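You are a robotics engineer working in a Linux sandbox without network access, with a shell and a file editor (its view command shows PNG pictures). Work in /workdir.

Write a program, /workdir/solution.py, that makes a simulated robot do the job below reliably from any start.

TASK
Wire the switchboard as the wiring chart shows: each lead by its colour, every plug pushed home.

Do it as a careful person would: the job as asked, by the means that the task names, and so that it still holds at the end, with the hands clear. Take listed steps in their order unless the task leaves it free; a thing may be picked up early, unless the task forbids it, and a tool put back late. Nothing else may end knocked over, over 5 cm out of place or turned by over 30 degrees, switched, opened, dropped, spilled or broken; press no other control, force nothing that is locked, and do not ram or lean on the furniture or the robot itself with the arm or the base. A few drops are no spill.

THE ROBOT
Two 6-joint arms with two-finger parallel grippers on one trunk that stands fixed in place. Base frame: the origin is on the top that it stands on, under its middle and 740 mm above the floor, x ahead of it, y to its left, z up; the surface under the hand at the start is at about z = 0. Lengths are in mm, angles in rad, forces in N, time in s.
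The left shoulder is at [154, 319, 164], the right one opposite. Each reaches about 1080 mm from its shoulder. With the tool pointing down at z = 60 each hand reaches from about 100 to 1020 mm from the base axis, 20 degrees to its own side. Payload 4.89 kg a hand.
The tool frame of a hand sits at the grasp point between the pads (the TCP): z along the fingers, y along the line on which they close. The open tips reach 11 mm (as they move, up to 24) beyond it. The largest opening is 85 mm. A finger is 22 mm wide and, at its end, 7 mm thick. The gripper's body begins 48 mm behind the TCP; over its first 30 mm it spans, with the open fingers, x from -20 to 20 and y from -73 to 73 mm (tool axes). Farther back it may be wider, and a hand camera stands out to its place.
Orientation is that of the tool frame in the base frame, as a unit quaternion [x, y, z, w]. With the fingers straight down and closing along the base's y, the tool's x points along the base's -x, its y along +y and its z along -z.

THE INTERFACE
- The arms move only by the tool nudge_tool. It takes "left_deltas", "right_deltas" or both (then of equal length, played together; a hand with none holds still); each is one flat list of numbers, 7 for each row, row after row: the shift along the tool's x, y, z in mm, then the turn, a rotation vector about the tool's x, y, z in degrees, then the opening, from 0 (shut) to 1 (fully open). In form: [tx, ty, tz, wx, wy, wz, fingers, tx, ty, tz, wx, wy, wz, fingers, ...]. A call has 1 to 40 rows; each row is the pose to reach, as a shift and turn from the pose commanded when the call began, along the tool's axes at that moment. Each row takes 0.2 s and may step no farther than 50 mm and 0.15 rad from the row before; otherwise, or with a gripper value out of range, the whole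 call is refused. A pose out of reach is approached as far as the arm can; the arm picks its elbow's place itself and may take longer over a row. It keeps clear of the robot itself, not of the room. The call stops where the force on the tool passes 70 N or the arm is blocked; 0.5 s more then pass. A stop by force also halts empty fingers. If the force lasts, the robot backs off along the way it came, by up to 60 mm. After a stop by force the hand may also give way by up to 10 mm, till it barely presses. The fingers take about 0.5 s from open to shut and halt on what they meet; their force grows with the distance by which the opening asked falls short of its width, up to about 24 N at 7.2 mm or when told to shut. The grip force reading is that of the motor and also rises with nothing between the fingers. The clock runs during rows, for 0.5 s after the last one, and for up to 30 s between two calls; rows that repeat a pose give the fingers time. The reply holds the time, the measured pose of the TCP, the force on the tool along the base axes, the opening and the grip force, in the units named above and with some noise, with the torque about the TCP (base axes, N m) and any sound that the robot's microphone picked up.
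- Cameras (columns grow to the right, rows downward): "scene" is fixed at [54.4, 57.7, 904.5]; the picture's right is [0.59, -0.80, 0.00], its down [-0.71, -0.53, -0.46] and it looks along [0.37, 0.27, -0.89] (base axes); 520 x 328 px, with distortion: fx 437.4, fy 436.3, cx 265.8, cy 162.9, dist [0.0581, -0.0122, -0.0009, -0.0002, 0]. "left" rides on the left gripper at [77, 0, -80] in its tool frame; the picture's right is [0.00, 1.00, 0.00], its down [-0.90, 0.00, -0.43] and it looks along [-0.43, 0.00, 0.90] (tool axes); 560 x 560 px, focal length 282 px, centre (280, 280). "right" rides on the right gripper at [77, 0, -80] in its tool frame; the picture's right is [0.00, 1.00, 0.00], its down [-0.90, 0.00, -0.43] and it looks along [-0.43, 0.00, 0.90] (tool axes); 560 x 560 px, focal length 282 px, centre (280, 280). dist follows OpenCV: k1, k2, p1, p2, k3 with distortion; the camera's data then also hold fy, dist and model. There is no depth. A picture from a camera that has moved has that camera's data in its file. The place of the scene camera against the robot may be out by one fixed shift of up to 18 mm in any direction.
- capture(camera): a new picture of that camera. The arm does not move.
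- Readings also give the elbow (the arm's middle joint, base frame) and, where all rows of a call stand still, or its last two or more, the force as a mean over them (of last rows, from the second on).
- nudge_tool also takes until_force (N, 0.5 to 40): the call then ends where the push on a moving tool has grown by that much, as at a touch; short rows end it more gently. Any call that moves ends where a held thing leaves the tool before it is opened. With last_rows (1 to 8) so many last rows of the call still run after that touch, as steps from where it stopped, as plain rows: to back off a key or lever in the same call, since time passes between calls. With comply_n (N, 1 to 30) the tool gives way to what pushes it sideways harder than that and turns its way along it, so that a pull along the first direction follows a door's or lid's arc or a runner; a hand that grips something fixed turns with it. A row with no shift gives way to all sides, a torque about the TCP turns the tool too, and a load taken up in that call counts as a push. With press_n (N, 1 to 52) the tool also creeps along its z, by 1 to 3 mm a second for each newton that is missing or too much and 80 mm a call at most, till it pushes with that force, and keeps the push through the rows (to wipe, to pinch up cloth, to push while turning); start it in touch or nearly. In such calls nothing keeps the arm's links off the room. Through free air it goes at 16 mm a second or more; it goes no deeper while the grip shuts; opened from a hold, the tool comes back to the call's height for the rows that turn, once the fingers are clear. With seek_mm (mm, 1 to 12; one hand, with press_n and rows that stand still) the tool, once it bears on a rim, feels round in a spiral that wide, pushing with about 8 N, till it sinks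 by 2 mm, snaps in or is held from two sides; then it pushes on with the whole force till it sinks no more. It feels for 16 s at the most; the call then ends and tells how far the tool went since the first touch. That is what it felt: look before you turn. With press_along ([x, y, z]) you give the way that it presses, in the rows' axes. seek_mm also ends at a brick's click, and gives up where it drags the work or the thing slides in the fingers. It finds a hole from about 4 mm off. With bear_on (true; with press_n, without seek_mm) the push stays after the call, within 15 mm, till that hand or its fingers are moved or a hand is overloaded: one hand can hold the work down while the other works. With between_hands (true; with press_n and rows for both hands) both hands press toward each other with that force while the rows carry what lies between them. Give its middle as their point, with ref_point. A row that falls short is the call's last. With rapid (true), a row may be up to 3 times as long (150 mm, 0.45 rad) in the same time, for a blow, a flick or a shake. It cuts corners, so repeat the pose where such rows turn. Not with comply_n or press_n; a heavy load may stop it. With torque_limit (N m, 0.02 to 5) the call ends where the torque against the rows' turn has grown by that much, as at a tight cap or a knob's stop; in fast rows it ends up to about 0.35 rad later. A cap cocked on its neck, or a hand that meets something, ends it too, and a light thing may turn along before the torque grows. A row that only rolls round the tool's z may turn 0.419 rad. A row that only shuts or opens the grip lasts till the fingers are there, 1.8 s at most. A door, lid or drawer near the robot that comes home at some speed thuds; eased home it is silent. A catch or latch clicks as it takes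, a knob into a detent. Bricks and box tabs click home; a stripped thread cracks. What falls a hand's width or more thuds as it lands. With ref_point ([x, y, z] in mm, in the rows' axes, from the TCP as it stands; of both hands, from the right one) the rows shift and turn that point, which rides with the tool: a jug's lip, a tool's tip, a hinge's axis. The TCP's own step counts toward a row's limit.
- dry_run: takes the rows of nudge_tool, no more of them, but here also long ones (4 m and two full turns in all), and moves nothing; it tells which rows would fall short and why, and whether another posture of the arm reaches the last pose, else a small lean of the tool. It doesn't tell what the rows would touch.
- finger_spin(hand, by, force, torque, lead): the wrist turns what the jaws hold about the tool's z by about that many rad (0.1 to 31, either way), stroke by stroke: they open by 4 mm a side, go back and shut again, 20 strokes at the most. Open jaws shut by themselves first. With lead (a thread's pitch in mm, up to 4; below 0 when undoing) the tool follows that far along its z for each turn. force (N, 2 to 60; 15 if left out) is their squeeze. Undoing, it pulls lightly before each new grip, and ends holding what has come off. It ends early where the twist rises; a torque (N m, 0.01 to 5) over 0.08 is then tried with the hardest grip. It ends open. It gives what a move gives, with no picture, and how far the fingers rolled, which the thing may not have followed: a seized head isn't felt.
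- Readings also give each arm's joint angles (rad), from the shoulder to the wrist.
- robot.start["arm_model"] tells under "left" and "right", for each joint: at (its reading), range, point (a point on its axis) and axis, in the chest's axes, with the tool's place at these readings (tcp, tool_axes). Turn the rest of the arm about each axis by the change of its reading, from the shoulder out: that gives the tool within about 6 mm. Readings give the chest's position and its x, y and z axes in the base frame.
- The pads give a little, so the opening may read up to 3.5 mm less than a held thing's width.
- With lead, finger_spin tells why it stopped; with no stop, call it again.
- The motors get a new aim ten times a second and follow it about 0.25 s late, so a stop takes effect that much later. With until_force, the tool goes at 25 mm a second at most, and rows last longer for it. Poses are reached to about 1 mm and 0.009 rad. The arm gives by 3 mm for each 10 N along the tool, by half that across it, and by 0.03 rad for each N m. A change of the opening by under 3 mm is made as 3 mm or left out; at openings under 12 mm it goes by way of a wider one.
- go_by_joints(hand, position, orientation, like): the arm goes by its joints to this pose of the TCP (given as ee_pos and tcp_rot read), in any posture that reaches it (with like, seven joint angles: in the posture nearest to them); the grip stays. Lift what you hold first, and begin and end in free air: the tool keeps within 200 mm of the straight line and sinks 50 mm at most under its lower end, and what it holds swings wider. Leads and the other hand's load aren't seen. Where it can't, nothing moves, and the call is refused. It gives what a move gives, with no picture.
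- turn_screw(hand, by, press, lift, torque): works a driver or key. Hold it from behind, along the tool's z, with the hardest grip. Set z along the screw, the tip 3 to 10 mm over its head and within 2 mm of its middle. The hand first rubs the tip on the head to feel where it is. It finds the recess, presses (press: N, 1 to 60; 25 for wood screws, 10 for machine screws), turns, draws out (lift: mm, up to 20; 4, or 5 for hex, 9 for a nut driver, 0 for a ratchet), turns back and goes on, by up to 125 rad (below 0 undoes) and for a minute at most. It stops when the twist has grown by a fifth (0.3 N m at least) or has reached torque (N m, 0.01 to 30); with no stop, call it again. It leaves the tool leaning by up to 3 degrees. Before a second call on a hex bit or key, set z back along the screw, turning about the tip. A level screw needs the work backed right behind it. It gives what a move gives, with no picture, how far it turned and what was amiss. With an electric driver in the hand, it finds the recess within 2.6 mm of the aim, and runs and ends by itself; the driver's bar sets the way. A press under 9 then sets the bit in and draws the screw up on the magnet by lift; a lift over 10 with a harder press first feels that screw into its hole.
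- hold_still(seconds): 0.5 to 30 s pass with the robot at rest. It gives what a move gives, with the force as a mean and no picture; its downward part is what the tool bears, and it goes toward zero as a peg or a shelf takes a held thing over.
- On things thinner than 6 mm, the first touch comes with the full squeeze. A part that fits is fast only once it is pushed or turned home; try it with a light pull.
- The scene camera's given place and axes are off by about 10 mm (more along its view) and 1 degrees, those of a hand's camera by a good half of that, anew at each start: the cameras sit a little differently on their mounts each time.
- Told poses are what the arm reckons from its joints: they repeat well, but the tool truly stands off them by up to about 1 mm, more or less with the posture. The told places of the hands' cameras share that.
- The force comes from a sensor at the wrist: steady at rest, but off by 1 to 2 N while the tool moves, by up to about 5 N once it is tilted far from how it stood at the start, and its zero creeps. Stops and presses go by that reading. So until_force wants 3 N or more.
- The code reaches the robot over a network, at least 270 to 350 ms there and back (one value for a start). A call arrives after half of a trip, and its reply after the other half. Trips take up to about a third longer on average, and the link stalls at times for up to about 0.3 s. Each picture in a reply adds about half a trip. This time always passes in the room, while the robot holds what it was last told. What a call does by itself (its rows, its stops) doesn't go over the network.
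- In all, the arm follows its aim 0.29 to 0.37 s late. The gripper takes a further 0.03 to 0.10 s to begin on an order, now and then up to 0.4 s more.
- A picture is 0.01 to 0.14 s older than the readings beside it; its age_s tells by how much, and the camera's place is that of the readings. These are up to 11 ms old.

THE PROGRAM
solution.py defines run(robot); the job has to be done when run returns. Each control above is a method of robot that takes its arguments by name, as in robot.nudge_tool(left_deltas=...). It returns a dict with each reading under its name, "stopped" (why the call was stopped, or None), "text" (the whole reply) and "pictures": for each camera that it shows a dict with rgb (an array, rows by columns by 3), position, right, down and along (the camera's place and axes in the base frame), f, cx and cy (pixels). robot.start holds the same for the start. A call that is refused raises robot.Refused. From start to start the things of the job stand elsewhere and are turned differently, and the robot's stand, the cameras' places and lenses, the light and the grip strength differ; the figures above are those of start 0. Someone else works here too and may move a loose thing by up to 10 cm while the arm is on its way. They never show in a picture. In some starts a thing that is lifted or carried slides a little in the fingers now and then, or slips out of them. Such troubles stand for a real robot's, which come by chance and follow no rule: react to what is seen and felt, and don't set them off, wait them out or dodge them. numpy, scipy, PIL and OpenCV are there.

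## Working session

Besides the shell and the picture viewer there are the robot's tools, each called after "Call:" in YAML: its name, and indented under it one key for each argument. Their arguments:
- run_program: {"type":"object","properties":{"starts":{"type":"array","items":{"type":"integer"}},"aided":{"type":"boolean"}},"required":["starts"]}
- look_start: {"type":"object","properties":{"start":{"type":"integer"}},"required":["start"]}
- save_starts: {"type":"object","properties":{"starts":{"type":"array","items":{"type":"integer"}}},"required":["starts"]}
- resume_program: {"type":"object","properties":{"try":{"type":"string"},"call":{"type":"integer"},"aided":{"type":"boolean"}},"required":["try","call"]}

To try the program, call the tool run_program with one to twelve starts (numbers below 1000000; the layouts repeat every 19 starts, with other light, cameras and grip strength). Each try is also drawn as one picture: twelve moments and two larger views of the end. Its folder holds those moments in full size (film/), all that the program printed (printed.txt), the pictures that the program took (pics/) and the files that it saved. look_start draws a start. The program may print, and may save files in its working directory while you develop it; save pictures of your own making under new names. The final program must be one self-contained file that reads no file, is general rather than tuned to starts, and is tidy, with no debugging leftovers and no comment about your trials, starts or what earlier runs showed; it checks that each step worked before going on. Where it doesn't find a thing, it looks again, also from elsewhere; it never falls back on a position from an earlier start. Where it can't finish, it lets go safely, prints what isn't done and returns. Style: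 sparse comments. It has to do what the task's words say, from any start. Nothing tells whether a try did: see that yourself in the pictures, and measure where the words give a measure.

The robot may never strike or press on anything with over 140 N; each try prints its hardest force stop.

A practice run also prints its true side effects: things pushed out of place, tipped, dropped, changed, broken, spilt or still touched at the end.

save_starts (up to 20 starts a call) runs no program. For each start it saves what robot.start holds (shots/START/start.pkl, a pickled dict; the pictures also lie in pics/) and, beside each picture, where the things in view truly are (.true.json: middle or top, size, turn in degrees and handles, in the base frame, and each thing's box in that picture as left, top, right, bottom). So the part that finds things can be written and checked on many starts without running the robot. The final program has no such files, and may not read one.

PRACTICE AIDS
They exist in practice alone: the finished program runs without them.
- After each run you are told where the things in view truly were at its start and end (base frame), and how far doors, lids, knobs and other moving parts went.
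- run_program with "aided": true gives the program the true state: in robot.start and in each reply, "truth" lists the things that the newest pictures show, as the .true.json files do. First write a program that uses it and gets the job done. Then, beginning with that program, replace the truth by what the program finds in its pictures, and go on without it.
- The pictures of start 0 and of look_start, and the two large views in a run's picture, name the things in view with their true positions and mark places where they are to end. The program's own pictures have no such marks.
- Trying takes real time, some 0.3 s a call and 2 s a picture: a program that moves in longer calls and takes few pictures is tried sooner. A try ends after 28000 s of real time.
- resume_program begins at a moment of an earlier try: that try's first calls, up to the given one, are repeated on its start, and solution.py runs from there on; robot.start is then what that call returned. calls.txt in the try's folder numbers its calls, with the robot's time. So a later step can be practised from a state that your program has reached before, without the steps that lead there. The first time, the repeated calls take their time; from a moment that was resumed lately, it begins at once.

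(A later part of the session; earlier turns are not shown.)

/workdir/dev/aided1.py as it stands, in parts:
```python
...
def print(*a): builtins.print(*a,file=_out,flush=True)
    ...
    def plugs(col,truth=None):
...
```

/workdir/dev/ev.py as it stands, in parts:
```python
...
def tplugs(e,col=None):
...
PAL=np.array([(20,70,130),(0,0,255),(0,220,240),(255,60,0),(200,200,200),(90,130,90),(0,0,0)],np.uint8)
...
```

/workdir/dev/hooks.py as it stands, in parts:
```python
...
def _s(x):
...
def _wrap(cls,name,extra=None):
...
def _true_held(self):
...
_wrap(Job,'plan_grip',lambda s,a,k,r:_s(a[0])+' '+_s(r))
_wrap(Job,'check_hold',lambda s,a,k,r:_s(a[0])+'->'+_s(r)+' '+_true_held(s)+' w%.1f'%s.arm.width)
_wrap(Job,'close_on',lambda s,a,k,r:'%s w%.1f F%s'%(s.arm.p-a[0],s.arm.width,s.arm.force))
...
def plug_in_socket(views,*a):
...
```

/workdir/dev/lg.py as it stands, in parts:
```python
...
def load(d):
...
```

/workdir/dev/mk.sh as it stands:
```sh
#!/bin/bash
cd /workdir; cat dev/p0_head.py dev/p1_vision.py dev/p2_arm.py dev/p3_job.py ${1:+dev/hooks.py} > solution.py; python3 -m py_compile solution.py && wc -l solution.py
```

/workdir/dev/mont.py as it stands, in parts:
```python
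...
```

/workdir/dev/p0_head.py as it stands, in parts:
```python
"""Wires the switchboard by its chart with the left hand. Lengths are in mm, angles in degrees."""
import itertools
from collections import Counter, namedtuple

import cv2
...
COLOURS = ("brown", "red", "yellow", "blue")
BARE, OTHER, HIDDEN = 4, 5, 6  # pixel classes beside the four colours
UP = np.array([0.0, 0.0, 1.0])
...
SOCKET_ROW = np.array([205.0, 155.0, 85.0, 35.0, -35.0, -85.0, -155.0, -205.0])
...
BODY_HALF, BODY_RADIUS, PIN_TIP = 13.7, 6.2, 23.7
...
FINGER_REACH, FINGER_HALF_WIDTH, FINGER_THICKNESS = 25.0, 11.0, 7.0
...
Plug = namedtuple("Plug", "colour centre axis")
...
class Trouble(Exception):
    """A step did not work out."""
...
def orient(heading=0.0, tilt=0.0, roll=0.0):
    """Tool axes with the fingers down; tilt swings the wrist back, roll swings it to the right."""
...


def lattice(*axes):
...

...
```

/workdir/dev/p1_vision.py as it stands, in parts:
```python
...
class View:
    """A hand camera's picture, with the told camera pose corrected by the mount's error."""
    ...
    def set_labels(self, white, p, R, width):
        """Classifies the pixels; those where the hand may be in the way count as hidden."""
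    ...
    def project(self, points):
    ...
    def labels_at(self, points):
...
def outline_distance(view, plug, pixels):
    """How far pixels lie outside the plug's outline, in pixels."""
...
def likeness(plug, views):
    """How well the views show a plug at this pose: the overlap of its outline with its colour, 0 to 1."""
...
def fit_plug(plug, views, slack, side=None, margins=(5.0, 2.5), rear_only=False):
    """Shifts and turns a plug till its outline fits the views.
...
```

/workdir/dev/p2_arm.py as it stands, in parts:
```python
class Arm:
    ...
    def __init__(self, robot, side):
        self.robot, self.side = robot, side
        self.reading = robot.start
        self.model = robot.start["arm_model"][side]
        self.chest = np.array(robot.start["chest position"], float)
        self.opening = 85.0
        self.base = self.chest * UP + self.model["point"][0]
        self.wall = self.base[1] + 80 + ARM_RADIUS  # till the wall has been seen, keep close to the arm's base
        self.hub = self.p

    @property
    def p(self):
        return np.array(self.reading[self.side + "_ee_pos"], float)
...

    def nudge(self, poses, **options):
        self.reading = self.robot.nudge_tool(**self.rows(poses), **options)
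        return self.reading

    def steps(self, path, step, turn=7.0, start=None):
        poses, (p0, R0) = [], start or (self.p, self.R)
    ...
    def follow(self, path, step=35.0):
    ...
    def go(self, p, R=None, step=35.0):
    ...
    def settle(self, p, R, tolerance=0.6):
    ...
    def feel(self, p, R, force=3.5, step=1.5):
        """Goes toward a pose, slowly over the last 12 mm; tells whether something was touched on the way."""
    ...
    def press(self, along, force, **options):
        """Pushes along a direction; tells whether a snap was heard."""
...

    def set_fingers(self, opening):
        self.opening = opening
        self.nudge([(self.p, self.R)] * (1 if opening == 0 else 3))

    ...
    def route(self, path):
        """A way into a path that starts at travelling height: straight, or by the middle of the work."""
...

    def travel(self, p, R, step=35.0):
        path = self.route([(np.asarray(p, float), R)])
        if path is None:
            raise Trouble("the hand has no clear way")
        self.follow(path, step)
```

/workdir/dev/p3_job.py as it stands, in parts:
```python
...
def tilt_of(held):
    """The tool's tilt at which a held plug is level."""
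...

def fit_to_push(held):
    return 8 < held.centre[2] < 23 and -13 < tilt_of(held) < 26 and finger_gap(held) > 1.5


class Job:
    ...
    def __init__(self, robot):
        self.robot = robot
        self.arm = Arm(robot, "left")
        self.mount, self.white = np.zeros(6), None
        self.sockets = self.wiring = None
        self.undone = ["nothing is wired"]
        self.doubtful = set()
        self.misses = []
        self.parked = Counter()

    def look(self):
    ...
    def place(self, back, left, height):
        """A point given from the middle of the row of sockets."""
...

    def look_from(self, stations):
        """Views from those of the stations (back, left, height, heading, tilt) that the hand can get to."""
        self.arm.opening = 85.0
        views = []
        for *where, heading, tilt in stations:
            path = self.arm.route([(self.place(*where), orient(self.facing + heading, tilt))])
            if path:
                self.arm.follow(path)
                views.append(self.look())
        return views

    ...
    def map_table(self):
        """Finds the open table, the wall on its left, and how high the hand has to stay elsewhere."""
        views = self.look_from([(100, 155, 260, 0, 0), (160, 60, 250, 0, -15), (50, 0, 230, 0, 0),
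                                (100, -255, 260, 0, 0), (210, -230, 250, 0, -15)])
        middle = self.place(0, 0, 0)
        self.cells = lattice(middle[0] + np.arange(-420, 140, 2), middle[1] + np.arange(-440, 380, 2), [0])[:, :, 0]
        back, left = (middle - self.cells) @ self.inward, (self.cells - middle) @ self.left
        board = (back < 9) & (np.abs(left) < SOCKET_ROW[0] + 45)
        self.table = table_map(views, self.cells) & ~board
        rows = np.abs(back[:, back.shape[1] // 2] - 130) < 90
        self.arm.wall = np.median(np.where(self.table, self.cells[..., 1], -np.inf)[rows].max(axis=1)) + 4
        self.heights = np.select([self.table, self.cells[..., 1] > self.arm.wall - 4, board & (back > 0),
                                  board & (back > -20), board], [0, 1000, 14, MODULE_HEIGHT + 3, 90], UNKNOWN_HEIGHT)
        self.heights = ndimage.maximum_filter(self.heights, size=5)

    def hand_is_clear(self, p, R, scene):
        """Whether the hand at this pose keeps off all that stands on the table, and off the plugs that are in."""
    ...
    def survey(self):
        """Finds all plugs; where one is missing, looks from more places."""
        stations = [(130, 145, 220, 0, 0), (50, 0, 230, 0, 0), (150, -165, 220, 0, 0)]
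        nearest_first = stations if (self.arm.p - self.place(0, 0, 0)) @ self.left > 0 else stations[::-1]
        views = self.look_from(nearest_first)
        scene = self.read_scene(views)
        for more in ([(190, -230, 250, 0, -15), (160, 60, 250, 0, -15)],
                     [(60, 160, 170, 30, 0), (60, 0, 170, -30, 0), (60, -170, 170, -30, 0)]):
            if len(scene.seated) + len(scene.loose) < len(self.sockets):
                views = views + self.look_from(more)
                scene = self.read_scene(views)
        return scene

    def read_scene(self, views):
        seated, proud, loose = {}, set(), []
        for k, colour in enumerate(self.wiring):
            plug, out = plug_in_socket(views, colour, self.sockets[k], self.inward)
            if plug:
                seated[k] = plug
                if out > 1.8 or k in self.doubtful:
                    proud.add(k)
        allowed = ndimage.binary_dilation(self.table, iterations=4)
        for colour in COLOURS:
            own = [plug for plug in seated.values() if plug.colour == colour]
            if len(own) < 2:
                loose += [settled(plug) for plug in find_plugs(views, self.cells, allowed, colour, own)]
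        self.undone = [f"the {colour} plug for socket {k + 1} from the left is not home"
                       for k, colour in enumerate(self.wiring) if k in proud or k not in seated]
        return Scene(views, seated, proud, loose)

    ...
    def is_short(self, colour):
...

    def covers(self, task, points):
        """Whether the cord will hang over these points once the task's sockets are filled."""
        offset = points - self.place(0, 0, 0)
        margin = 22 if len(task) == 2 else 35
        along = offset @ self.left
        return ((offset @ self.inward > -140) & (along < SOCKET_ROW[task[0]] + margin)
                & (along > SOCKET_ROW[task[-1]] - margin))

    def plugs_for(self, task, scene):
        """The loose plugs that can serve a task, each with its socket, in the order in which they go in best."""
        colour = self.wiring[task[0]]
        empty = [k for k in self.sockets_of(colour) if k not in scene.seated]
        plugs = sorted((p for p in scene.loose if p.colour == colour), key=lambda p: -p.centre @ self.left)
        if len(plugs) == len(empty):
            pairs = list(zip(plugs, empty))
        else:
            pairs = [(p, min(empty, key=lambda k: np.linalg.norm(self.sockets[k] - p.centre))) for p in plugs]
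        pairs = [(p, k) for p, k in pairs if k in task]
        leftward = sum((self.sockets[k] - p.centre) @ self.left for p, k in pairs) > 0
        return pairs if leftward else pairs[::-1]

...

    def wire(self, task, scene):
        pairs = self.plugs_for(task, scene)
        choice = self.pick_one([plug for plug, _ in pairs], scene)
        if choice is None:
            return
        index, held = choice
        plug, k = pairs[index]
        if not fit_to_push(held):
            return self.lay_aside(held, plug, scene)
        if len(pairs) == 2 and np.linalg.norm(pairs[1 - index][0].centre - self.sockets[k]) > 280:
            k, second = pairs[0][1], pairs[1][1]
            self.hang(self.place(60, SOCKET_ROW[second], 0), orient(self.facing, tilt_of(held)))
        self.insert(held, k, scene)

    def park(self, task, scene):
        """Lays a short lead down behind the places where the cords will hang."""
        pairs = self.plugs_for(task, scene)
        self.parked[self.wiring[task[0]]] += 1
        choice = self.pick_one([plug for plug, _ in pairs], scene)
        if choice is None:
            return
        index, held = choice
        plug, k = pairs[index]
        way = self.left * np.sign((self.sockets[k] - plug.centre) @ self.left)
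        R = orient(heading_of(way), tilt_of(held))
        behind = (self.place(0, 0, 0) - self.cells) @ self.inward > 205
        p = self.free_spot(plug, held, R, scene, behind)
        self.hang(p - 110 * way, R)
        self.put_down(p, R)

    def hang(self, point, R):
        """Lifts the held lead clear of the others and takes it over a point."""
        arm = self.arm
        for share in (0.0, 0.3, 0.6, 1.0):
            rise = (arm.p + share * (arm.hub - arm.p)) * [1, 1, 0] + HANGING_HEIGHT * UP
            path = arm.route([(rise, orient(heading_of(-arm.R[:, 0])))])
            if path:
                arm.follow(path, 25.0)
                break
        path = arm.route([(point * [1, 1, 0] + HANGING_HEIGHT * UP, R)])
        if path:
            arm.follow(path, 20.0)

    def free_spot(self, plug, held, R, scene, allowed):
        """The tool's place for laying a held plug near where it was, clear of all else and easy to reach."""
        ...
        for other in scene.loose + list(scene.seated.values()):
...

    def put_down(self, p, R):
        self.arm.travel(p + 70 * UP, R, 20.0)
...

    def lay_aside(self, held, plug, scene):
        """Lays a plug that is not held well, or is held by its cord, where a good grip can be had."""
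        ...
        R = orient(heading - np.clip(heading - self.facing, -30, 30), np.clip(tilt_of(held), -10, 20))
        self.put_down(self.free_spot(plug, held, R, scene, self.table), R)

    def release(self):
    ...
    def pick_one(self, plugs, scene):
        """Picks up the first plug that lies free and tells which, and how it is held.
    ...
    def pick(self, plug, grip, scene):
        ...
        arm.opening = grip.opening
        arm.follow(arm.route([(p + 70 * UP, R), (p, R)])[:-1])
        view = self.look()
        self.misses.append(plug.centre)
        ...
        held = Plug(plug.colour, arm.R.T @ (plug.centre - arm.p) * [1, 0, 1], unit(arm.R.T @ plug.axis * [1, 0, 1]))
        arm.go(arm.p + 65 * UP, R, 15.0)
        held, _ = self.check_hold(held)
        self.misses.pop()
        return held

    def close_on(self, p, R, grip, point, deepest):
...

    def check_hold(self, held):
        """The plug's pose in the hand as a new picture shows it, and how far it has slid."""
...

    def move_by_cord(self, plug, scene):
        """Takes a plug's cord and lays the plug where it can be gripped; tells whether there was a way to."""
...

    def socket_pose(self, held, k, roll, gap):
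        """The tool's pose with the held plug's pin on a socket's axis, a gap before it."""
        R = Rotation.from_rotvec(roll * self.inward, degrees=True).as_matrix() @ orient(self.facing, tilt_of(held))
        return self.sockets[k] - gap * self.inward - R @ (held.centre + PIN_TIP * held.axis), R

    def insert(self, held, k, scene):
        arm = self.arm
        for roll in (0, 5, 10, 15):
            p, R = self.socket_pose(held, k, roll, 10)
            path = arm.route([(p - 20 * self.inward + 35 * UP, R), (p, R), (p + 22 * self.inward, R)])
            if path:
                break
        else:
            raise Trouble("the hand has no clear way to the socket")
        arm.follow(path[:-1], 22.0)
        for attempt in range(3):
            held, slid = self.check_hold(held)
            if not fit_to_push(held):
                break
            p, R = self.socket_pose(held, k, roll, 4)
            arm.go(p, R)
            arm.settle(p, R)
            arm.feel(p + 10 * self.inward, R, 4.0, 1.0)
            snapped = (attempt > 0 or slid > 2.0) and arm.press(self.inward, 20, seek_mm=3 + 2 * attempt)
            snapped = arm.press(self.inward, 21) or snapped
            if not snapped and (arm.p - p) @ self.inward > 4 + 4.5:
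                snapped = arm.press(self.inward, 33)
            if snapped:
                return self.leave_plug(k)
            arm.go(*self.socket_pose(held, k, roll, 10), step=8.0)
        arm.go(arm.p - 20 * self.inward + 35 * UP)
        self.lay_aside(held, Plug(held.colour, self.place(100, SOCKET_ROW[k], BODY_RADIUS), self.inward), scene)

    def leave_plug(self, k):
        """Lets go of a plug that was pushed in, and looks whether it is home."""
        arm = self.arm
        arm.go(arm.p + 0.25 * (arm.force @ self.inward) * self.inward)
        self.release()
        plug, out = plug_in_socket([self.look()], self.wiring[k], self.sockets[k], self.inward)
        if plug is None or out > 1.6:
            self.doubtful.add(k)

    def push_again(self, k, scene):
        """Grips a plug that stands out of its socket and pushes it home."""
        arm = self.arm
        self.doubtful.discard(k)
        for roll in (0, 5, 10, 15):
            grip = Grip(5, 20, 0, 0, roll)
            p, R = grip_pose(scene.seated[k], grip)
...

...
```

View /workdir/runs/012_start1/film.png

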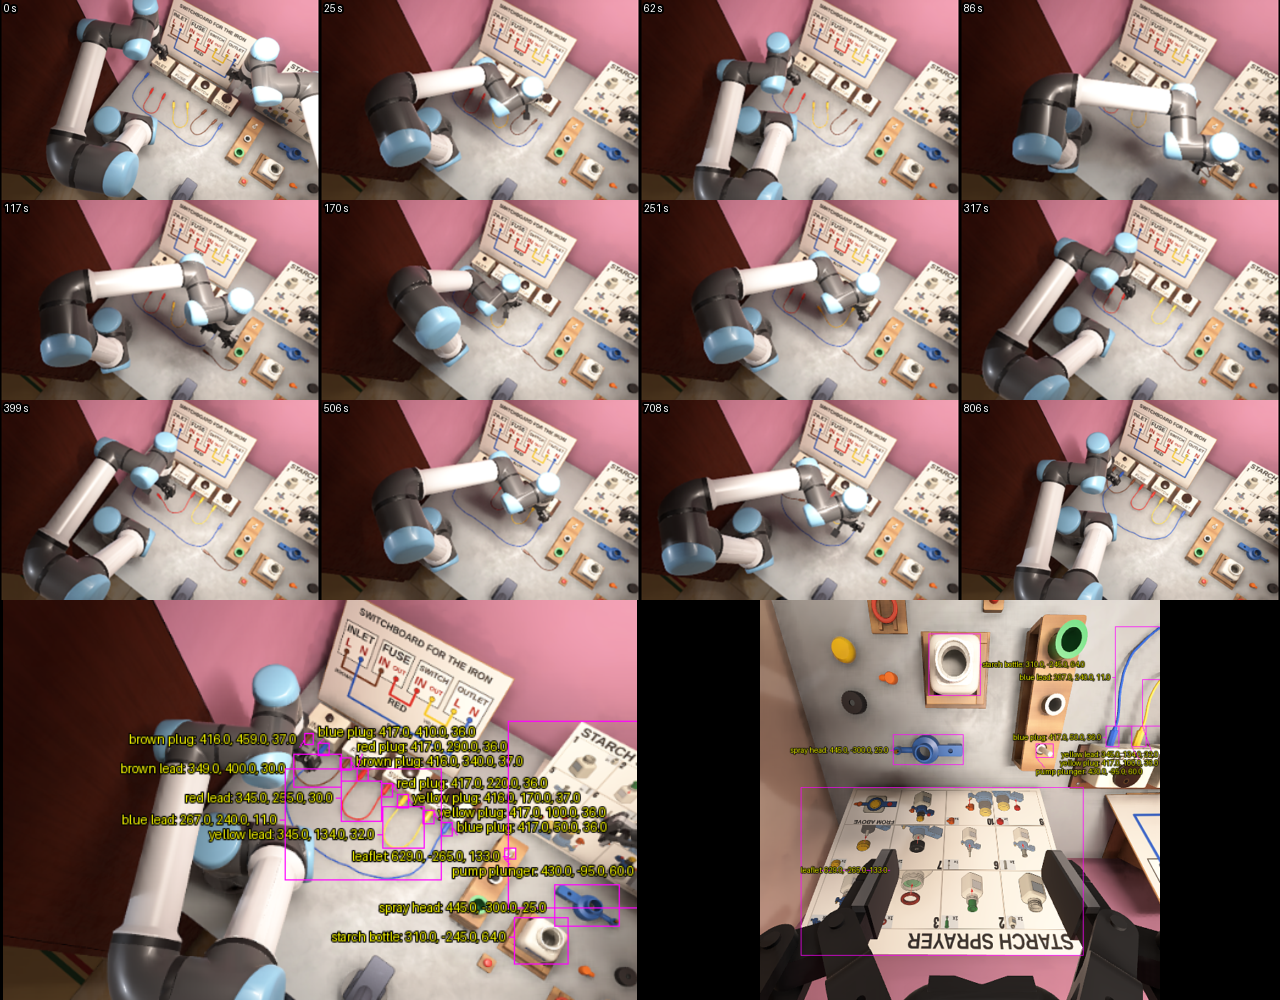

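```bash
cd /workdir && cat dev/lg.py dev/ev.py; cat > dev/show.py <<'EOF'
import sys,pickle,cv2,numpy as np
# usage: show.py run t0 t1 [tag] [crop x0 y0 x1 y1] [cols] -> v/show.png
run=sys.argv[1]; t0,t1=float(sys.argv[2]),float(sys.argv[3]); tag=sys.argv[4] if len(sys.argv)>4 and sys.argv[4]!='-' else None
crop=list(map(int,sys.argv[5:9])) if len(sys.argv)>8 else None
L=pickle.load(open(f'runs/{run}/log.pkl','rb')); ims=[]
for i,e in enumerate(L):
    if t0<=e['time']<=t1 and (tag is None or e['tag'] in tag.split(',')):
        im=cv2.imdecode(e['pic']['rgb'],1)[:,:,::-1].copy()
        if crop: im=im[crop[1]:crop[3],crop[0]:crop[2]]; s=400/im.shape[1]; im=cv2.resize(im,None,fx=s,fy=s,interpolation=cv2.INTER_CUBIC)
        cv2.putText(im,'%d %s t%.0f'%(i,e['tag'],e['time']),(3,14),0,0.5,(0,255,0),1); ims.append(im)
cols=int(sys.argv[9]) if len(sys.argv)>9 else (3 if not crop else 4)
print(len(ims)); ims=ims[:cols*4]
while len(ims)%cols and len(ims)>cols: ims.append(ims[0]*0)
out=np.vstack([np.hstack(ims[i:i+cols]) for i in range(0,len(ims),cols)])
cv2.imwrite('v/show.png',out)
EOF
python3 dev/show.py 012_start1 80 110 survey
```

```text
import pickle,sys,cv2,numpy as np
sys.path.insert(0,'/workdir/dev')
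from mont import mont
def load(d):
    L=pickle.load(open('/workdir/runs/%s/log.pkl'%d,'rb'))
    for e in L:
        if e['pic']['rgb'].ndim<3: e['pic']['rgb']=cv2.imdecode(e['pic']['rgb'],1)
    return L
def bgr(e): return np.ascontiguousarray(e['pic']['rgb'][:,:,::-1])
def lab(im,t):
    im=np.ascontiguousarray(im[::-1,::-1]); cv2.putText(im,t,(5,im.shape[0]-8),0,0.6,(0,160,0),2); return im
import sys,time; sys.path.insert(0,'/workdir/dev')
from lg import *
exec(open('/workdir/dev/p0_head.py').read()+open('/workdir/dev/p1_vision.py').read())
np.set_printoptions(suppress=True,linewidth=170,precision=1)
def tplugs(e,col=None):
    out=[]
    for t in e['truth']:
        if t['name'].endswith(' plug') and (col is None or t['name'].startswith(col)):
            p=np.radians(t['tilt']-90); a=direction(t['yaw']+90)*np.cos(p)+UP*np.sin(p); out.append(Plug(t['name'].split()[0],np.array(t['centre'])-0.4*a,a))
    return out
def err(p,t):
    s=unit(np.cross(UP,t.axis)); F=np.array([t.axis,s,np.cross(t.axis,s)]); a=F@p.axis
    return np.r_[F@(p.centre-t.centre),np.degrees(np.arctan2(a[1],a[0])),np.degrees(np.arcsin(a[2]))]
def setup(run):
    L=load(run); cal=[View(e['pic'],np.zeros(6)) for e in L if e['tag']=='cal']
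    mount,S=calibrate(cal,find_sockets(cal[0]))
    white=table_white(cal,S)
    def V(e):
        v=View(e['pic'],mount); v.set_labels(white,e['p'],e['R'],e['width']); return v
    return L,mount,S,white,V
PAL=np.array([(20,70,130),(0,0,255),(0,220,240),(255,60,0),(200,200,200),(90,130,90),(0,0,0)],np.uint8)
RUNS=['010_start1']+['011_start%d'%k for k in (0,2,3,4,7,12,13)]
3
```

View /workdir/v/show.png

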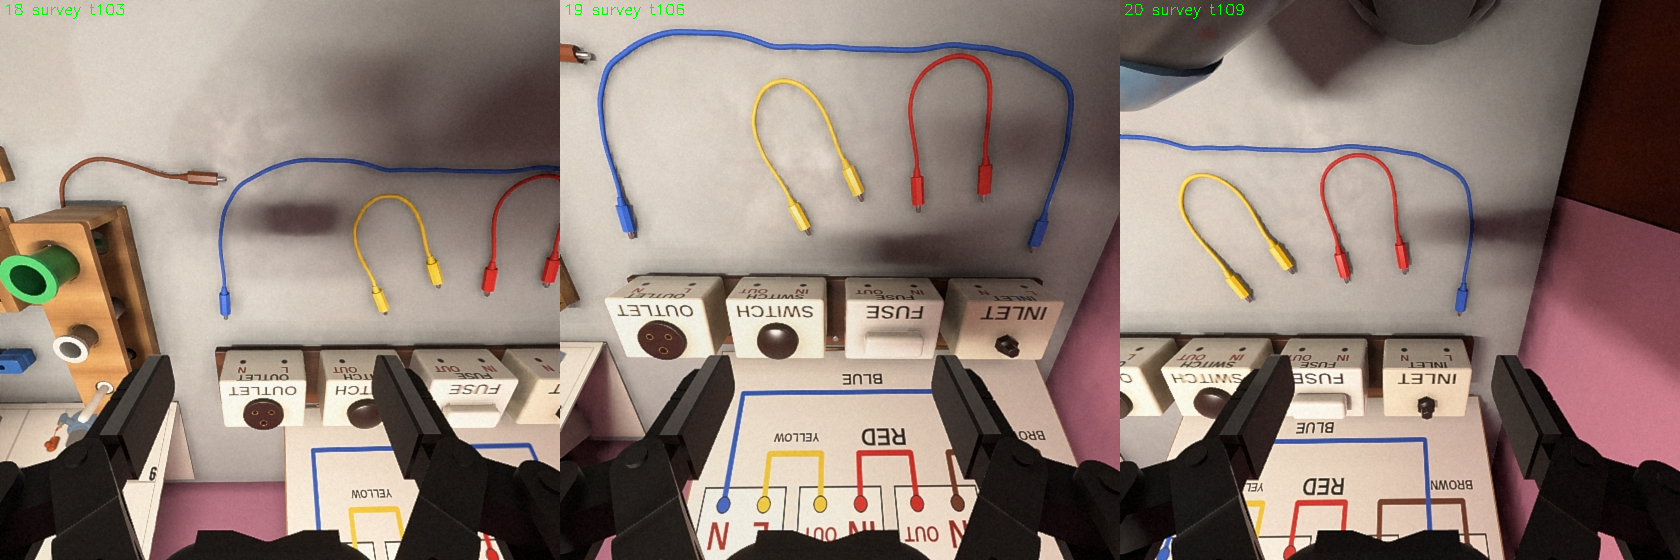

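```bash
cd /workdir && cat > dev/ev2.py <<'EOF'
exec(open('/workdir/dev/ev.py').read())
exec(open('/workdir/dev/p3_job.py').read().split('class Job')[0])
def V(e):
    v=View(e['pic'],e['mount']); v.set_labels(e['white'],e['p'],e['R'],e['width']); return v
def true_held(e):
    best=None
    for t in tplugs(e):
        h=Plug(t.colour,e['R'].T@(t.centre-e['p']),e['R'].T@t.axis)
        if best is None or np.linalg.norm(h.centre-[0,0,19])<np.linalg.norm(best.centre-[0,0,19]): best=h
    return best
def world(e,h): return Plug(h.colour,e['p']+e['R']@h.centre,e['R']@h.axis)
def crop(v,plug,half=60,z=3,others=(),labels=False):
    c=v.project(plug.centre).astype(int); x0,y0=max(c[0]-half,0),max(c[1]-half,0)
    im=(PAL[v.labels] if labels else v.rgb[:,:,::-1])[y0:y0+2*half,x0:x0+2*half]
    im=cv2.resize(np.ascontiguousarray(im),None,fx=z,fy=z,interpolation=cv2.INTER_NEAREST if labels else cv2.INTER_CUBIC)
    out=np.zeros((2*half*z,2*half*z,3),np.uint8); out[:im.shape[0],:im.shape[1]]=im
    g=lattice(np.arange(2*half*z),np.arange(2*half*z)).reshape(-1,2); px=(g+0.5)/z-0.5+[x0,y0]
    for pl,col in zip([plug,*others],[(0,255,0),(255,0,255),(255,255,0)]):
        d=outline_distance(v,pl,px); m=np.abs(d)<0.5/z; out[g[m,1].astype(int),g[m,0].astype(int)]=col
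    return out
EOF
cat > /tmp/a.py <<'EOF'
exec(open('/workdir/dev/ev2.py').read())
L=load('012_start0'); E=[e for e in L if e['tag']=='check_hold']
rows=[]
for i in (1,2,4,13,14):
    e=E[i]; v=V(e); t=world(e,true_held(e)); print(i,e['time'],true_held(e).centre)
    rows.append(np.vstack([crop(v,t,55,3),crop(v,t,55,3,labels=True)]))
cv2.imwrite('/workdir/v/show.png',np.hstack(rows))
EOF
python3 /tmp/a.py
```

```text
1 123.0 [-2.4 -0.2 19.3]
2 126.5 [-2.6  0.5 20.2]
4 178.5 [-1.3  0.6 19.2]
13 410.6 [-2.8 -0.5 19. ]
14 414.1 [-2.7 -0.4 18.2]
```

View /workdir/v/show.png

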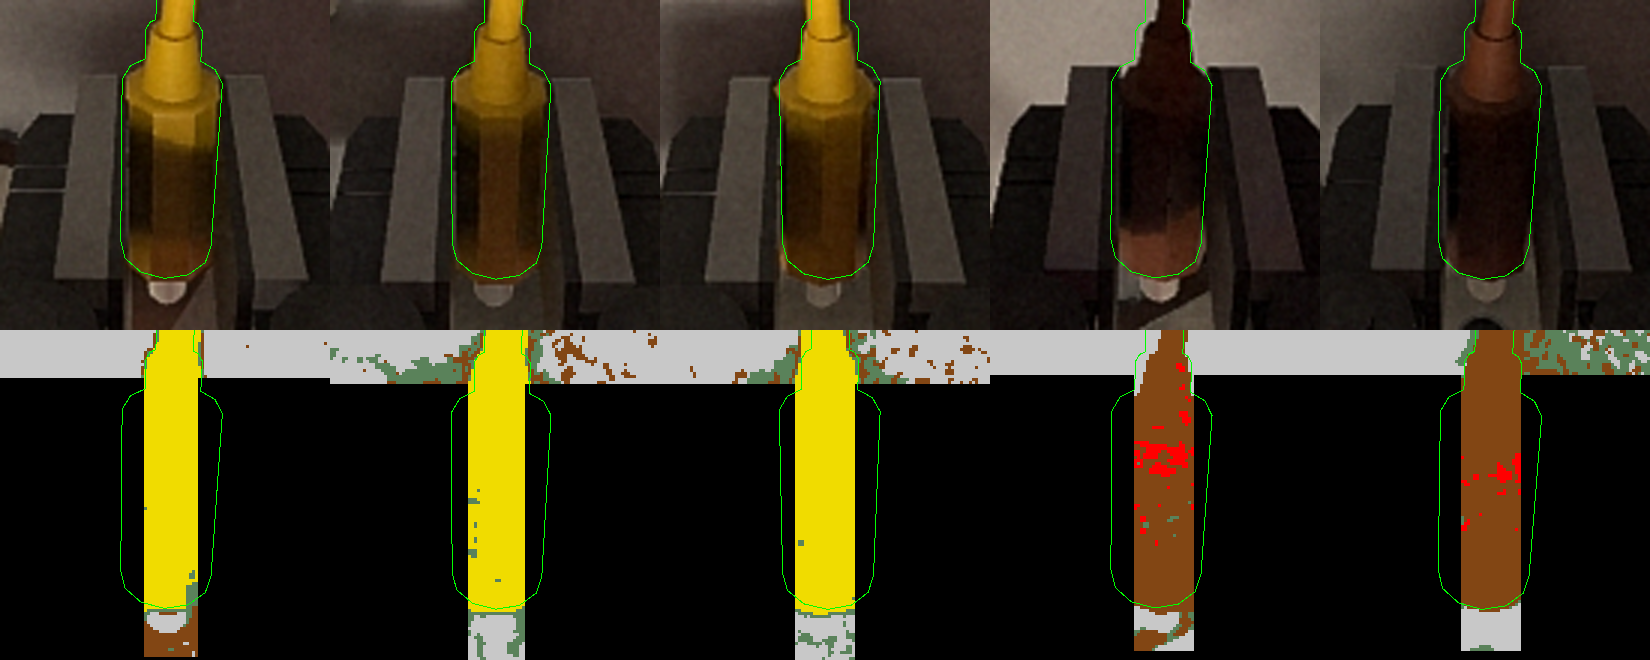

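```bash
cd /workdir && cat > /tmp/a.py <<'EOF'
exec(open('/workdir/dev/ev2.py').read())
for run in ('012_start0','012_start1'):
    L=load(run); last={}
    for e in L:
        for t in e['truth'] or []:
            if t['name'].endswith('plug') and t['centre'][0]>405 and 30<t['centre'][2]<42:
                k=int(round(t['centre'][1]/10)); s=(tuple(t['centre']),t['yaw'],t['tilt'])
                if last.get(k)!=s: print(run,e['time'],e['tag'],t['name'],s); last[k]=s
print([t for t in L[-1]['truth'] if t['name'].endswith('plug')][0])
EOF
python3 /tmp/a.py
```

```text
012_start0 143.6 leave_plug yellow plug ((416.0, 100.0, 37.0), -90.0, 87)
012_start0 178.5 check_hold yellow plug ((416.0, 100.0, 37.0), -90.0, 88)
012_start0 194.4 leave_plug yellow plug ((416.0, 170.0, 37.0), -89.0, 87)
012_start0 238.2 leave_plug red plug ((417.0, 220.0, 36.0), -90.0, 90)
012_start0 284.1 leave_plug red plug ((417.0, 290.0, 36.0), -90.0, 90)
012_start0 331.4 leave_plug blue plug ((417.0, 410.0, 36.0), -90.0, 90)
012_start0 383.2 leave_plug brown plug ((417.0, 460.0, 36.0), -90.0, 90)
012_start0 431.2 leave_plug brown plug ((417.0, 340.0, 36.0), -90.0, 89)
012_start0 463.2 leave_plug brown plug ((417.0, 340.0, 36.0), -91.0, 91)
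012_start0 501.9 leave_plug blue plug ((417.0, 50.0, 36.0), -90.0, 89)
012_start1 192.3 leave_plug yellow plug ((417.0, 100.0, 36.0), -90.0, 90)
012_start1 287.3 leave_plug yellow plug ((416.0, 170.0, 37.0), -89.0, 87)
012_start1 378.5 leave_plug red plug ((417.0, 220.0, 36.0), -90.0, 90)
012_start1 462.5 leave_plug red plug ((417.0, 290.0, 36.0), -90.0, 89)
012_start1 540.2 leave_plug blue plug ((417.0, 410.0, 36.0), -90.0, 90)
012_start1 698.5 leave_plug brown plug ((416.0, 459.0, 37.0), -89.0, 87)
012_start1 731.7 check_hold brown plug ((416.0, 460.0, 37.0), -89.0, 87)
012_start1 752.8 leave_plug brown plug ((416.0, 459.0, 37.0), -89.0, 87)
012_start1 752.8 leave_plug brown plug ((416.0, 340.0, 37.0), -91.0, 88)
012_start1 795.2 leave_plug blue plug ((417.0, 50.0, 36.0), -90.0, 90)
{'name': 'brown plug', 'centre': [416.0, 459.0, 37.0], 'size': [12.0, 12.0, 46.0], 'yaw': -89.0, 'tilt': 87, 'foot_top_z': [29.0, 44.0]}
```

```bash
cd /workdir && cat > /tmp/a.py <<'EOF'
exec(open('/workdir/dev/ev2.py').read())
rng=np.random.default_rng(0)
for run in ('012_start0','012_start1'):
    L=load(run); E=[e for e in L if e['tag']=='check_hold']
    for e in E:
        v=V(e); h=true_held(e); h=h._replace(centre=h.centre*[1,0,1]); out=[]
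        for d in ([0,0,0],[3,0,0],[-3,0,0],[0,0,3]):
            g=world(e,h._replace(centre=h.centre+d))
            f=fit_plug(g,[v],np.array([3,0.3,0.01,0.1,0.1]),e['R'][:,1])
            out.append((e['R'].T@(f.centre-e['p'])-h.centre)[0])
        print(run,e['time'],e['stack'][-2],h.colour,np.array(out),'%.2f'%likeness(f,[v]))
EOF
python3 /tmp/a.py
```

```text
012_start0 71.5 pick brown [-1.7 -1.6 -1.7 -4.6] 0.90
012_start0 123.0 pick yellow [-0.1 -0.1 -0.2 -3. ] 0.95
012_start0 126.5 insert yellow [-0.7 -0.7 -0.8 -3.8] 0.95
012_start0 174.2 pick yellow [ 0.6  0.6  0.5 -2.1] 0.95
012_start0 178.5 insert yellow [-0.9 -0.8 -0.9 -3.9] 0.95
012_start0 220.3 pick red [-0.8 -0.8 -0.8 -3.8] 0.97
012_start0 224.1 insert red [-0.  -0.  -0.  -2.8] 0.98
012_start0 267.2 pick red [-0.1 -0.1 -0.1 -2.9] 0.97
012_start0 271.3 insert red [-0.2 -0.1 -0.2 -3. ] 0.98
012_start0 316.6 pick blue [-0.8 -0.8 -0.8 -3.6] 0.89
012_start0 320.0 insert blue [-0.3 -0.3 -0.3 -3.1] 0.96
012_start0 356.8 pick brown [-0.4 -0.7 -0.1 -3.4] 0.97
012_start0 368.3 insert brown [-1.6 -1.9 -1.3 -4.9] 0.92
012_start0 410.6 pick brown [-1.5 -1.5 -1.5 -4.5] 0.93
012_start0 414.1 insert brown [-0.  -0.1 -0.  -3.3] 0.92
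012_start0 486.2 pick blue [-0.9 -1.  -0.9 -3.8] 0.95
012_start0 489.2 insert blue [-1.7 -1.7 -1.7 -4.7] 0.95
012_start1 77.0 pick brown [ 0.5  0.5  0.5 -2.6] 0.91
012_start1 173.7 pick yellow [ 2.4  2.4  2.4 -0.3] 0.91
012_start1 177.5 insert yellow [2.9 3.3 2.9 1.4] 0.74
012_start1 266.3 pick yellow [ 0.7  0.8  0.7 -2.3] 0.97
012_start1 270.8 insert yellow [ 1.6  1.5  1.6 -1.5] 0.96
012_start1 358.3 pick red [ 1.3  1.3  1.2 -1.8] 0.96
012_start1 362.0 insert red [ 0.7  0.7  0.7 -2.3] 0.98
012_start1 443.8 pick red [-0.1 -0.1 -0.1 -3.1] 0.98
012_start1 448.6 insert red [ 1.2  1.2  1.2 -1.7] 0.97
012_start1 524.4 pick blue [ 0.3 -0.4  1.1 -3.2] 0.93
012_start1 527.7 insert blue [ 0.3 -0.4  1.  -3.3] 0.94
012_start1 603.1 pick brown [-0.7 -0.9 -0.6 -4.1] 0.98
012_start1 609.1 insert brown [ 0.7  0.6  0.8 -2.7] 0.95
012_start1 619.6 insert brown [ 0.9  0.8  1.  -2.5] 0.94
012_start1 674.3 pick brown [ 1.1 -0.   2.1 -3. ] 0.90
012_start1 678.1 insert brown [-0.1 -1.1  1.  -4.1] 0.82
012_start1 727.1 pick brown [ 0.9  1.   0.9 -2.1] 0.96
012_start1 731.7 insert brown [ 1.3  1.3  1.2 -1.9] 0.96
012_start1 777.4 pick blue [ 1.7  1.7  1.6 -1.4] 0.95
012_start1 780.4 insert blue [ 1.3  1.4  1.3 -1.7] 0.95
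```

```bash
cd /workdir
python3 - <<'EOF'
import re
p='/workdir/dev/p3_job.py'; s=open(p).read()
def rep(a,b):
    global s
    assert s.count(a)==1,(s.count(a),a); s=s.replace(a,b)
def between(a,b,new):
    global s
    i=s.index(a); j=s.index(b,i); s=s[:i]+new+s[j:]

rep('''def fit_to_push(held):''','''def side_of(plug, partner):
    """How far the lead's other plug lies to the left of this one's axis."""
    return float(np.cross(plug.axis, partner.centre - plug.centre)[2])


def fit_to_push(held):''')
rep('''        self.doubtful = set()
''','''        self.doubtful, self.pushed = set(), Counter()
''')
rep('''                if out > 1.8 or k in self.doubtful:''','''                if k in self.doubtful or out > 1.8 + 1.5 * self.pushed[k]:''')
rep('''        views = self.look_from(nearest_first)
        scene = self.read_scene(views)
''','''        views = self.look_from(nearest_first)
        if self.arm.heard.pop("pop", None):
            self.doubtful.update(range(len(self.sockets)))
        scene = self.read_scene(views)
''')
rep('''                    proud.add(k)
''','''                    proud.add(k)
''')
rep('''        if len(plugs) == len(empty):
''','''        if len(plugs) == 2 and self.is_short(colour) and side_of(*plugs) > side_of(*plugs[::-1]):
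            plugs.reverse()
        if len(plugs) == len(empty):
''')
between('    def wire(self','    def hang(self','''    def wire(self, task, scene):
        pairs = self.plugs_for(task, scene)
        choice = self.pick_one([plug for plug, _ in pairs], scene)
        if choice is None:
            return
        index, held = choice
        plug, k = pairs[index]
        if not (self.holds(held) and fit_to_push(held)):
            return self.lay_aside(held, plug, scene)
        if len(pairs) == 2 and np.linalg.norm(pairs[1 - index][0].centre - self.sockets[k]) > 280:
            self.hang(self.place(60, SOCKET_ROW[task].mean(), 0), orient(self.facing, tilt_of(held)))
        self.insert(held, k, scene)

    def park(self, task, scene):
        """Lays a short lead down behind the places where the cords will hang."""
        pairs = self.plugs_for(task, scene)
        self.parked[self.wiring[task[0]]] += 1
        choice = self.pick_one([plug for plug, _ in pairs], scene)
        if choice is None:
            return
        index, held = choice
        plug, k = pairs[index]
        side = self.left * (-1 if k == task[0] else 1)  # the lead keeps its bend, and lands that way
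        trail = [aside * side - back * self.inward for back, aside in ((60, 0), (115, 30), (85, 70), (60, 105))]
        R = orient(self.facing, tilt_of(held))
        p = self.free_spot(plug, held, R, scene, 170, trail)
        self.hang(p, R)
        self.put_down(p, R)

''')
between('    def free_spot(self','    def put_down(self','''    def free_spot(self, plug, held, R, scene, back=60, trail=()):
        """The tool's place for laying a held plug near where it was, clear of all else and easy to reach.

        It lies at least back from the sockets, with open table at the offsets where the lead will trail.
        """
        labels = np.array([view.labels_at(self.cells + 2 * UP) for view in scene.views])
        others = ((labels < BARE) & (labels != COLOURS.index(plug.colour))).any(axis=0)
        room = 2 * ndimage.distance_transform_edt(self.table & ~others)
        allowed = (self.table & (np.linalg.norm((self.cells - self.arm.base)[..., :2], axis=2) > 270)
                   & (self.cells[..., 1] < self.arm.wall - 110) & (self.depth_of(self.cells) > back))
        for other in scene.loose + list(scene.seated.values()):
            distance = np.linalg.norm((self.cells - other.centre)[..., :2], axis=2)
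            allowed &= distance > (35 if np.linalg.norm(other.centre - plug.centre) > 10 else 20)
        for other in scene.seated.values():
            if other.colour == plug.colour and self.is_short(plug.colour):
                allowed &= np.linalg.norm(self.cells - other.centre, axis=2) < 170
        cost = np.linalg.norm(self.cells - plug.centre, axis=2) + 8 * np.clip(28 - room, 0, None)
        margin = 2 * ndimage.distance_transform_edt(self.table)
        for offset in trail:
            allowed &= ndimage.shift(margin, -offset[:2] / 2, order=0) > 45
            cost += 3 * np.clip(28 - ndimage.shift(room, -offset[:2] / 2, order=0), 0, None)
        tried = []
        for spot in self.cells[allowed][np.argsort(cost[allowed])]:
            if len(tried) < 30 and all(np.linalg.norm(spot - other) > 15 for other in tried):
                tried.append(spot)
                p = spot + BODY_RADIUS * UP - R @ held.centre
                p[2] = FINGER_REACH
                if self.hand_is_clear(p, R, scene) and self.arm.route([(p + 70 * UP, R), (p, R)]):
                    return p
        raise Trouble("there is no room to lay the lead")

''')
rep('self.put_down(self.free_spot(plug, held, R, scene, self.table), R)','self.put_down(self.free_spot(plug, held, R, scene), R)')
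rep('''    def look_from(self''','''    def depth_of(self, points):
        """How far points lie back from the sockets."""
        return (self.place(0, 0, 0) - points) @ self.inward

    def look_from(self''')
rep('''        back, left = (middle - self.cells) @ self.inward, (self.cells - middle) @ self.left''','''        back, left = self.depth_of(self.cells), (self.cells - middle) @ self.left''')
rep('''        offset = points - self.place(0, 0, 0)
        margin = 22 if len(task) == 2 else 35
        along = offset @ self.left
        return ((offset @ self.inward > -140) & (along < SOCKET_ROW[task[0]] + margin)
                & (along > SOCKET_ROW[task[-1]] - margin))''','''        margin = 22 if len(task) == 2 else 35
        along = (point - self.place(0, 0, 0)) @ self.left
        return self.depth_of(point) < 140 and SOCKET_ROW[task[-1]] - margin < along < SOCKET_ROW[task[0]] + margin''')
rep('''    def covers(self, task, points):
        """Whether the cord will hang over these points once''','''    def covers(self, task, point):
        """Whether the cord will hang over a point once''')
rep('''        arm.follow(arm.route([(p + 70 * UP, R), (p, R)])[:-1])
        view = self.look()''','''        arm.travel(p + 70 * UP, R, then=[(p, R)])
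        view = self.look()''')
rep('''                arm.follow(arm.route([(p + 70 * UP, R), (p, R)])[:-1])
''','''                arm.travel(p + 70 * UP, R, then=[(p, R)])
''')
rep('''        held, _ = self.check_hold(held)
''','')
between('    def check_hold(self','    def move_by_cord(self','''    def holds(self, held):
        """Whether a new picture shows the plug in the hand where it was gripped."""
        arm = self.arm
        view = self.look()
        plug = Plug(held.colour, arm.p + arm.R @ held.centre, arm.R @ held.axis)
        seen = fit_plug(plug, [view], np.array([3, 0.3, 0.01, 0.1, 0.1]), arm.R[:, 1])
        if arm.width < 1:
            raise Trouble("the plug has slipped out")
        return likeness(seen, [view]) > 0.55 and np.linalg.norm(seen.centre - plug.centre) < 4.5

''')
between('    def socket_pose(self','    def push_again(self','''    def socket_pose(self, held, k, roll, gap):
        """The tool's pose with the held plug's pin on a socket's axis, a gap before it."""
        R = Rotation.from_rotvec(roll * self.inward, degrees=True).as_matrix() @ orient(self.facing, tilt_of(held))
        return self.sockets[k] - gap * self.inward - R @ (held.centre + PIN_TIP * held.axis), R

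    def insert(self, held, k, scene):
        arm = self.arm
        for roll in (0, 5, 10, 15):
            p, R = self.socket_pose(held, k, roll, 9)
            path = arm.route([(p - 20 * self.inward + 35 * UP, R), (p, R), (p + 21 * self.inward, R)])
            if path:
                break
        else:
            raise Trouble("the hand has no clear way to the socket")
        arm.follow(path[:-1], 22.0)
        for search in ({}, {"seek_mm": 4}, {"seek_mm": 8}):
            if not self.holds(held):
                break
            arm.settle(p, R)
            arm.feel(p + 15 * self.inward, R, 4.0, 1.0)
            snapped = bool(search) and arm.press(self.inward, 20, **search)
            snapped = arm.press(self.inward, 21) or snapped
            if snapped or (arm.p - p) @ self.inward > 9 + 5:
                return self.leave_plug(k, snapped or self.rock(k))
            arm.ease()
            arm.go(p, R, 8.0)
        arm.go(arm.p - 20 * self.inward + 35 * UP)
        self.lay_aside(held, Plug(held.colour, self.place(100, SOCKET_ROW[k], BODY_RADIUS), self.inward), scene)

    def rock(self, k):
        """Tries other slants for a plug whose pin is in but does not snap home; tells whether it then did."""
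        arm = self.arm
        arm.ease()
        p, R = arm.p, arm.R
        for angle in (-5, -10, 5, 0):
            turn = Rotation.from_rotvec(angle * self.left, degrees=True).as_matrix()
            arm.go(self.sockets[k] + turn @ (p - self.sockets[k]), turn @ R)
            if arm.press(self.inward, 25):
                return True
            arm.ease()
        return False

    def leave_plug(self, k, snapped):
        """Lets go of a plug that was pushed in, and looks whether it is home."""
        self.arm.ease()
        self.release()
        plug, out = plug_in_socket([self.look()], self.wiring[k], self.sockets[k], self.inward)
        self.doubtful.discard(k)
        if not snapped or plug is None or out > 1.8 + 1.5 * self.pushed[k]:
            self.doubtful.add(k)

''')
rep('''        self.doubtful.discard(k)
        for roll in (0, 5, 10, 15):
            grip''','''        self.pushed[k] += 1
        for roll in (0, 5, 10, 15):
            grip''')
rep('''                return self.leave_plug(k)
        raise''','''                return self.leave_plug(k, True)
        raise''')
open(p,'w').write(s)

p='/workdir/dev/p2_arm.py'; s=open(p).read()
rep('''        self.hub = self.p

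''','''        self.hub = self.p
        self.heard = {}

''')
rep('''**options)
        return self.reading
''','''**options)
        if re.search(r"heard.*\\bpop", self.reading["text"]):
            self.heard["pop"] = True
        return self.reading
''')
rep('''    def set_fingers(self''','''    def ease(self):
        """Takes back the push that a press has left on the arm."""
        self.nudge([(self.p + 0.25 * self.force * [1, 1, 0], self.R)])

    def set_fingers(self''')
rep('''    def travel(self, p, R, step=35.0):
        path = self.route([(np.asarray(p, float), R)])
        if path is None:
            raise Trouble("the hand has no clear way")
        self.follow(path, step)''','''    def travel(self, p, R, step=35.0, then=()):
        path = self.route([(p, R), *then])
        if path is None:
            raise Trouble("the hand has no clear way")
        self.follow(path[:len(path) - len(then)], step)''')
open(p,'w').write(s)
p='/workdir/dev/p0_head.py'; s=open(p).read()
rep('import itertools\n','import itertools\nimport re\n')
open(p,'w').write(s)
p='/workdir/dev/hooks.py'; s=open(p).read()
rep("""_wrap(Job,'check_hold',lambda s,a,k,r:_s(a[0])+'->'+_s(r)+' '+_true_held(s)+' w%.1f'%s.arm.width)""","""_wrap(Job,'holds',lambda s,a,k,r:_s(a[0])+('' if r else ' !!NO')+' '+_true_held(s)+' w%.1f'%s.arm.width)
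_wrap(Job,'rock',lambda s,a,k,r:'!! '+str(r))""")
open(p,'w').write(s)
EOF
grep -rh "pop" runs/*/calls.txt runs/*/out.txt runs/*/printed.txt 2>/dev/null | head -5; dev/mk.sh h
```

```text
    ['heard: pop'] 33.0
1171 solution.py
```

```bash
cd /workdir && python3 - <<'EOF'
p='/workdir/dev/p3_job.py'; s=open(p).read()
a='''        arm.go(arm.p + 65 * UP, R, 15.0)
        self.misses.pop()
'''
assert a in s
s=s.replace(a,'''        arm.go(arm.p + 65 * UP, R, 15.0)
        if arm.width < 10.5:
            raise Trouble("the plug has slipped out")
        self.misses.pop()
''')
open(p,'w').write(s)
EOF
dev/mk.sh h
cat > dev/sum.py <<'EOF'
import sys,glob,re,pickle,numpy as np
S=dict(zip((460,410,340,290,220,170,100,50),'brown blue brown red red yellow yellow blue'.split()))
for d in sorted(glob.glob('/workdir/runs/%s_start*'%sys.argv[1]),key=lambda d:int(d.split('start')[1])):
    try: T=open(d+'/out.txt').read().split('\n')
    except Exception as e: print(d,'no out'); continue
    n=lambda w:sum(w in l for l in T)
    print('==',d.split('/')[-1],'wire',n('> wire'),'park',n('> park'),'again',n('> push_again'),'cord',n('> move_by_cord'),'aside',n('> lay_aside'),'seek',n('seek_mm'),'wide',n('5 views'),[l for l in T if l.startswith('END')])
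    for i,l in enumerate(T):
        if '!!' in l: print('   ',i,l.strip()[:170])
        m=re.search(r'holds held\(([-\d.]+),([-\d.]+),t([-\d]+)\).*TRUE held\(([-\d.]+),([-\d.]+),t([-\d]+)\)',l)
        if m and '!!' not in l:
            a=np.array(m.groups(),float); e=a[3:]-a[:3]
            if abs(e[0])>2.5 or abs(e[1])>2 or abs(e[2])>3: print('   ',i,'hold err',l.strip()[:120])
EOF
```

```text
1173 solution.py
```

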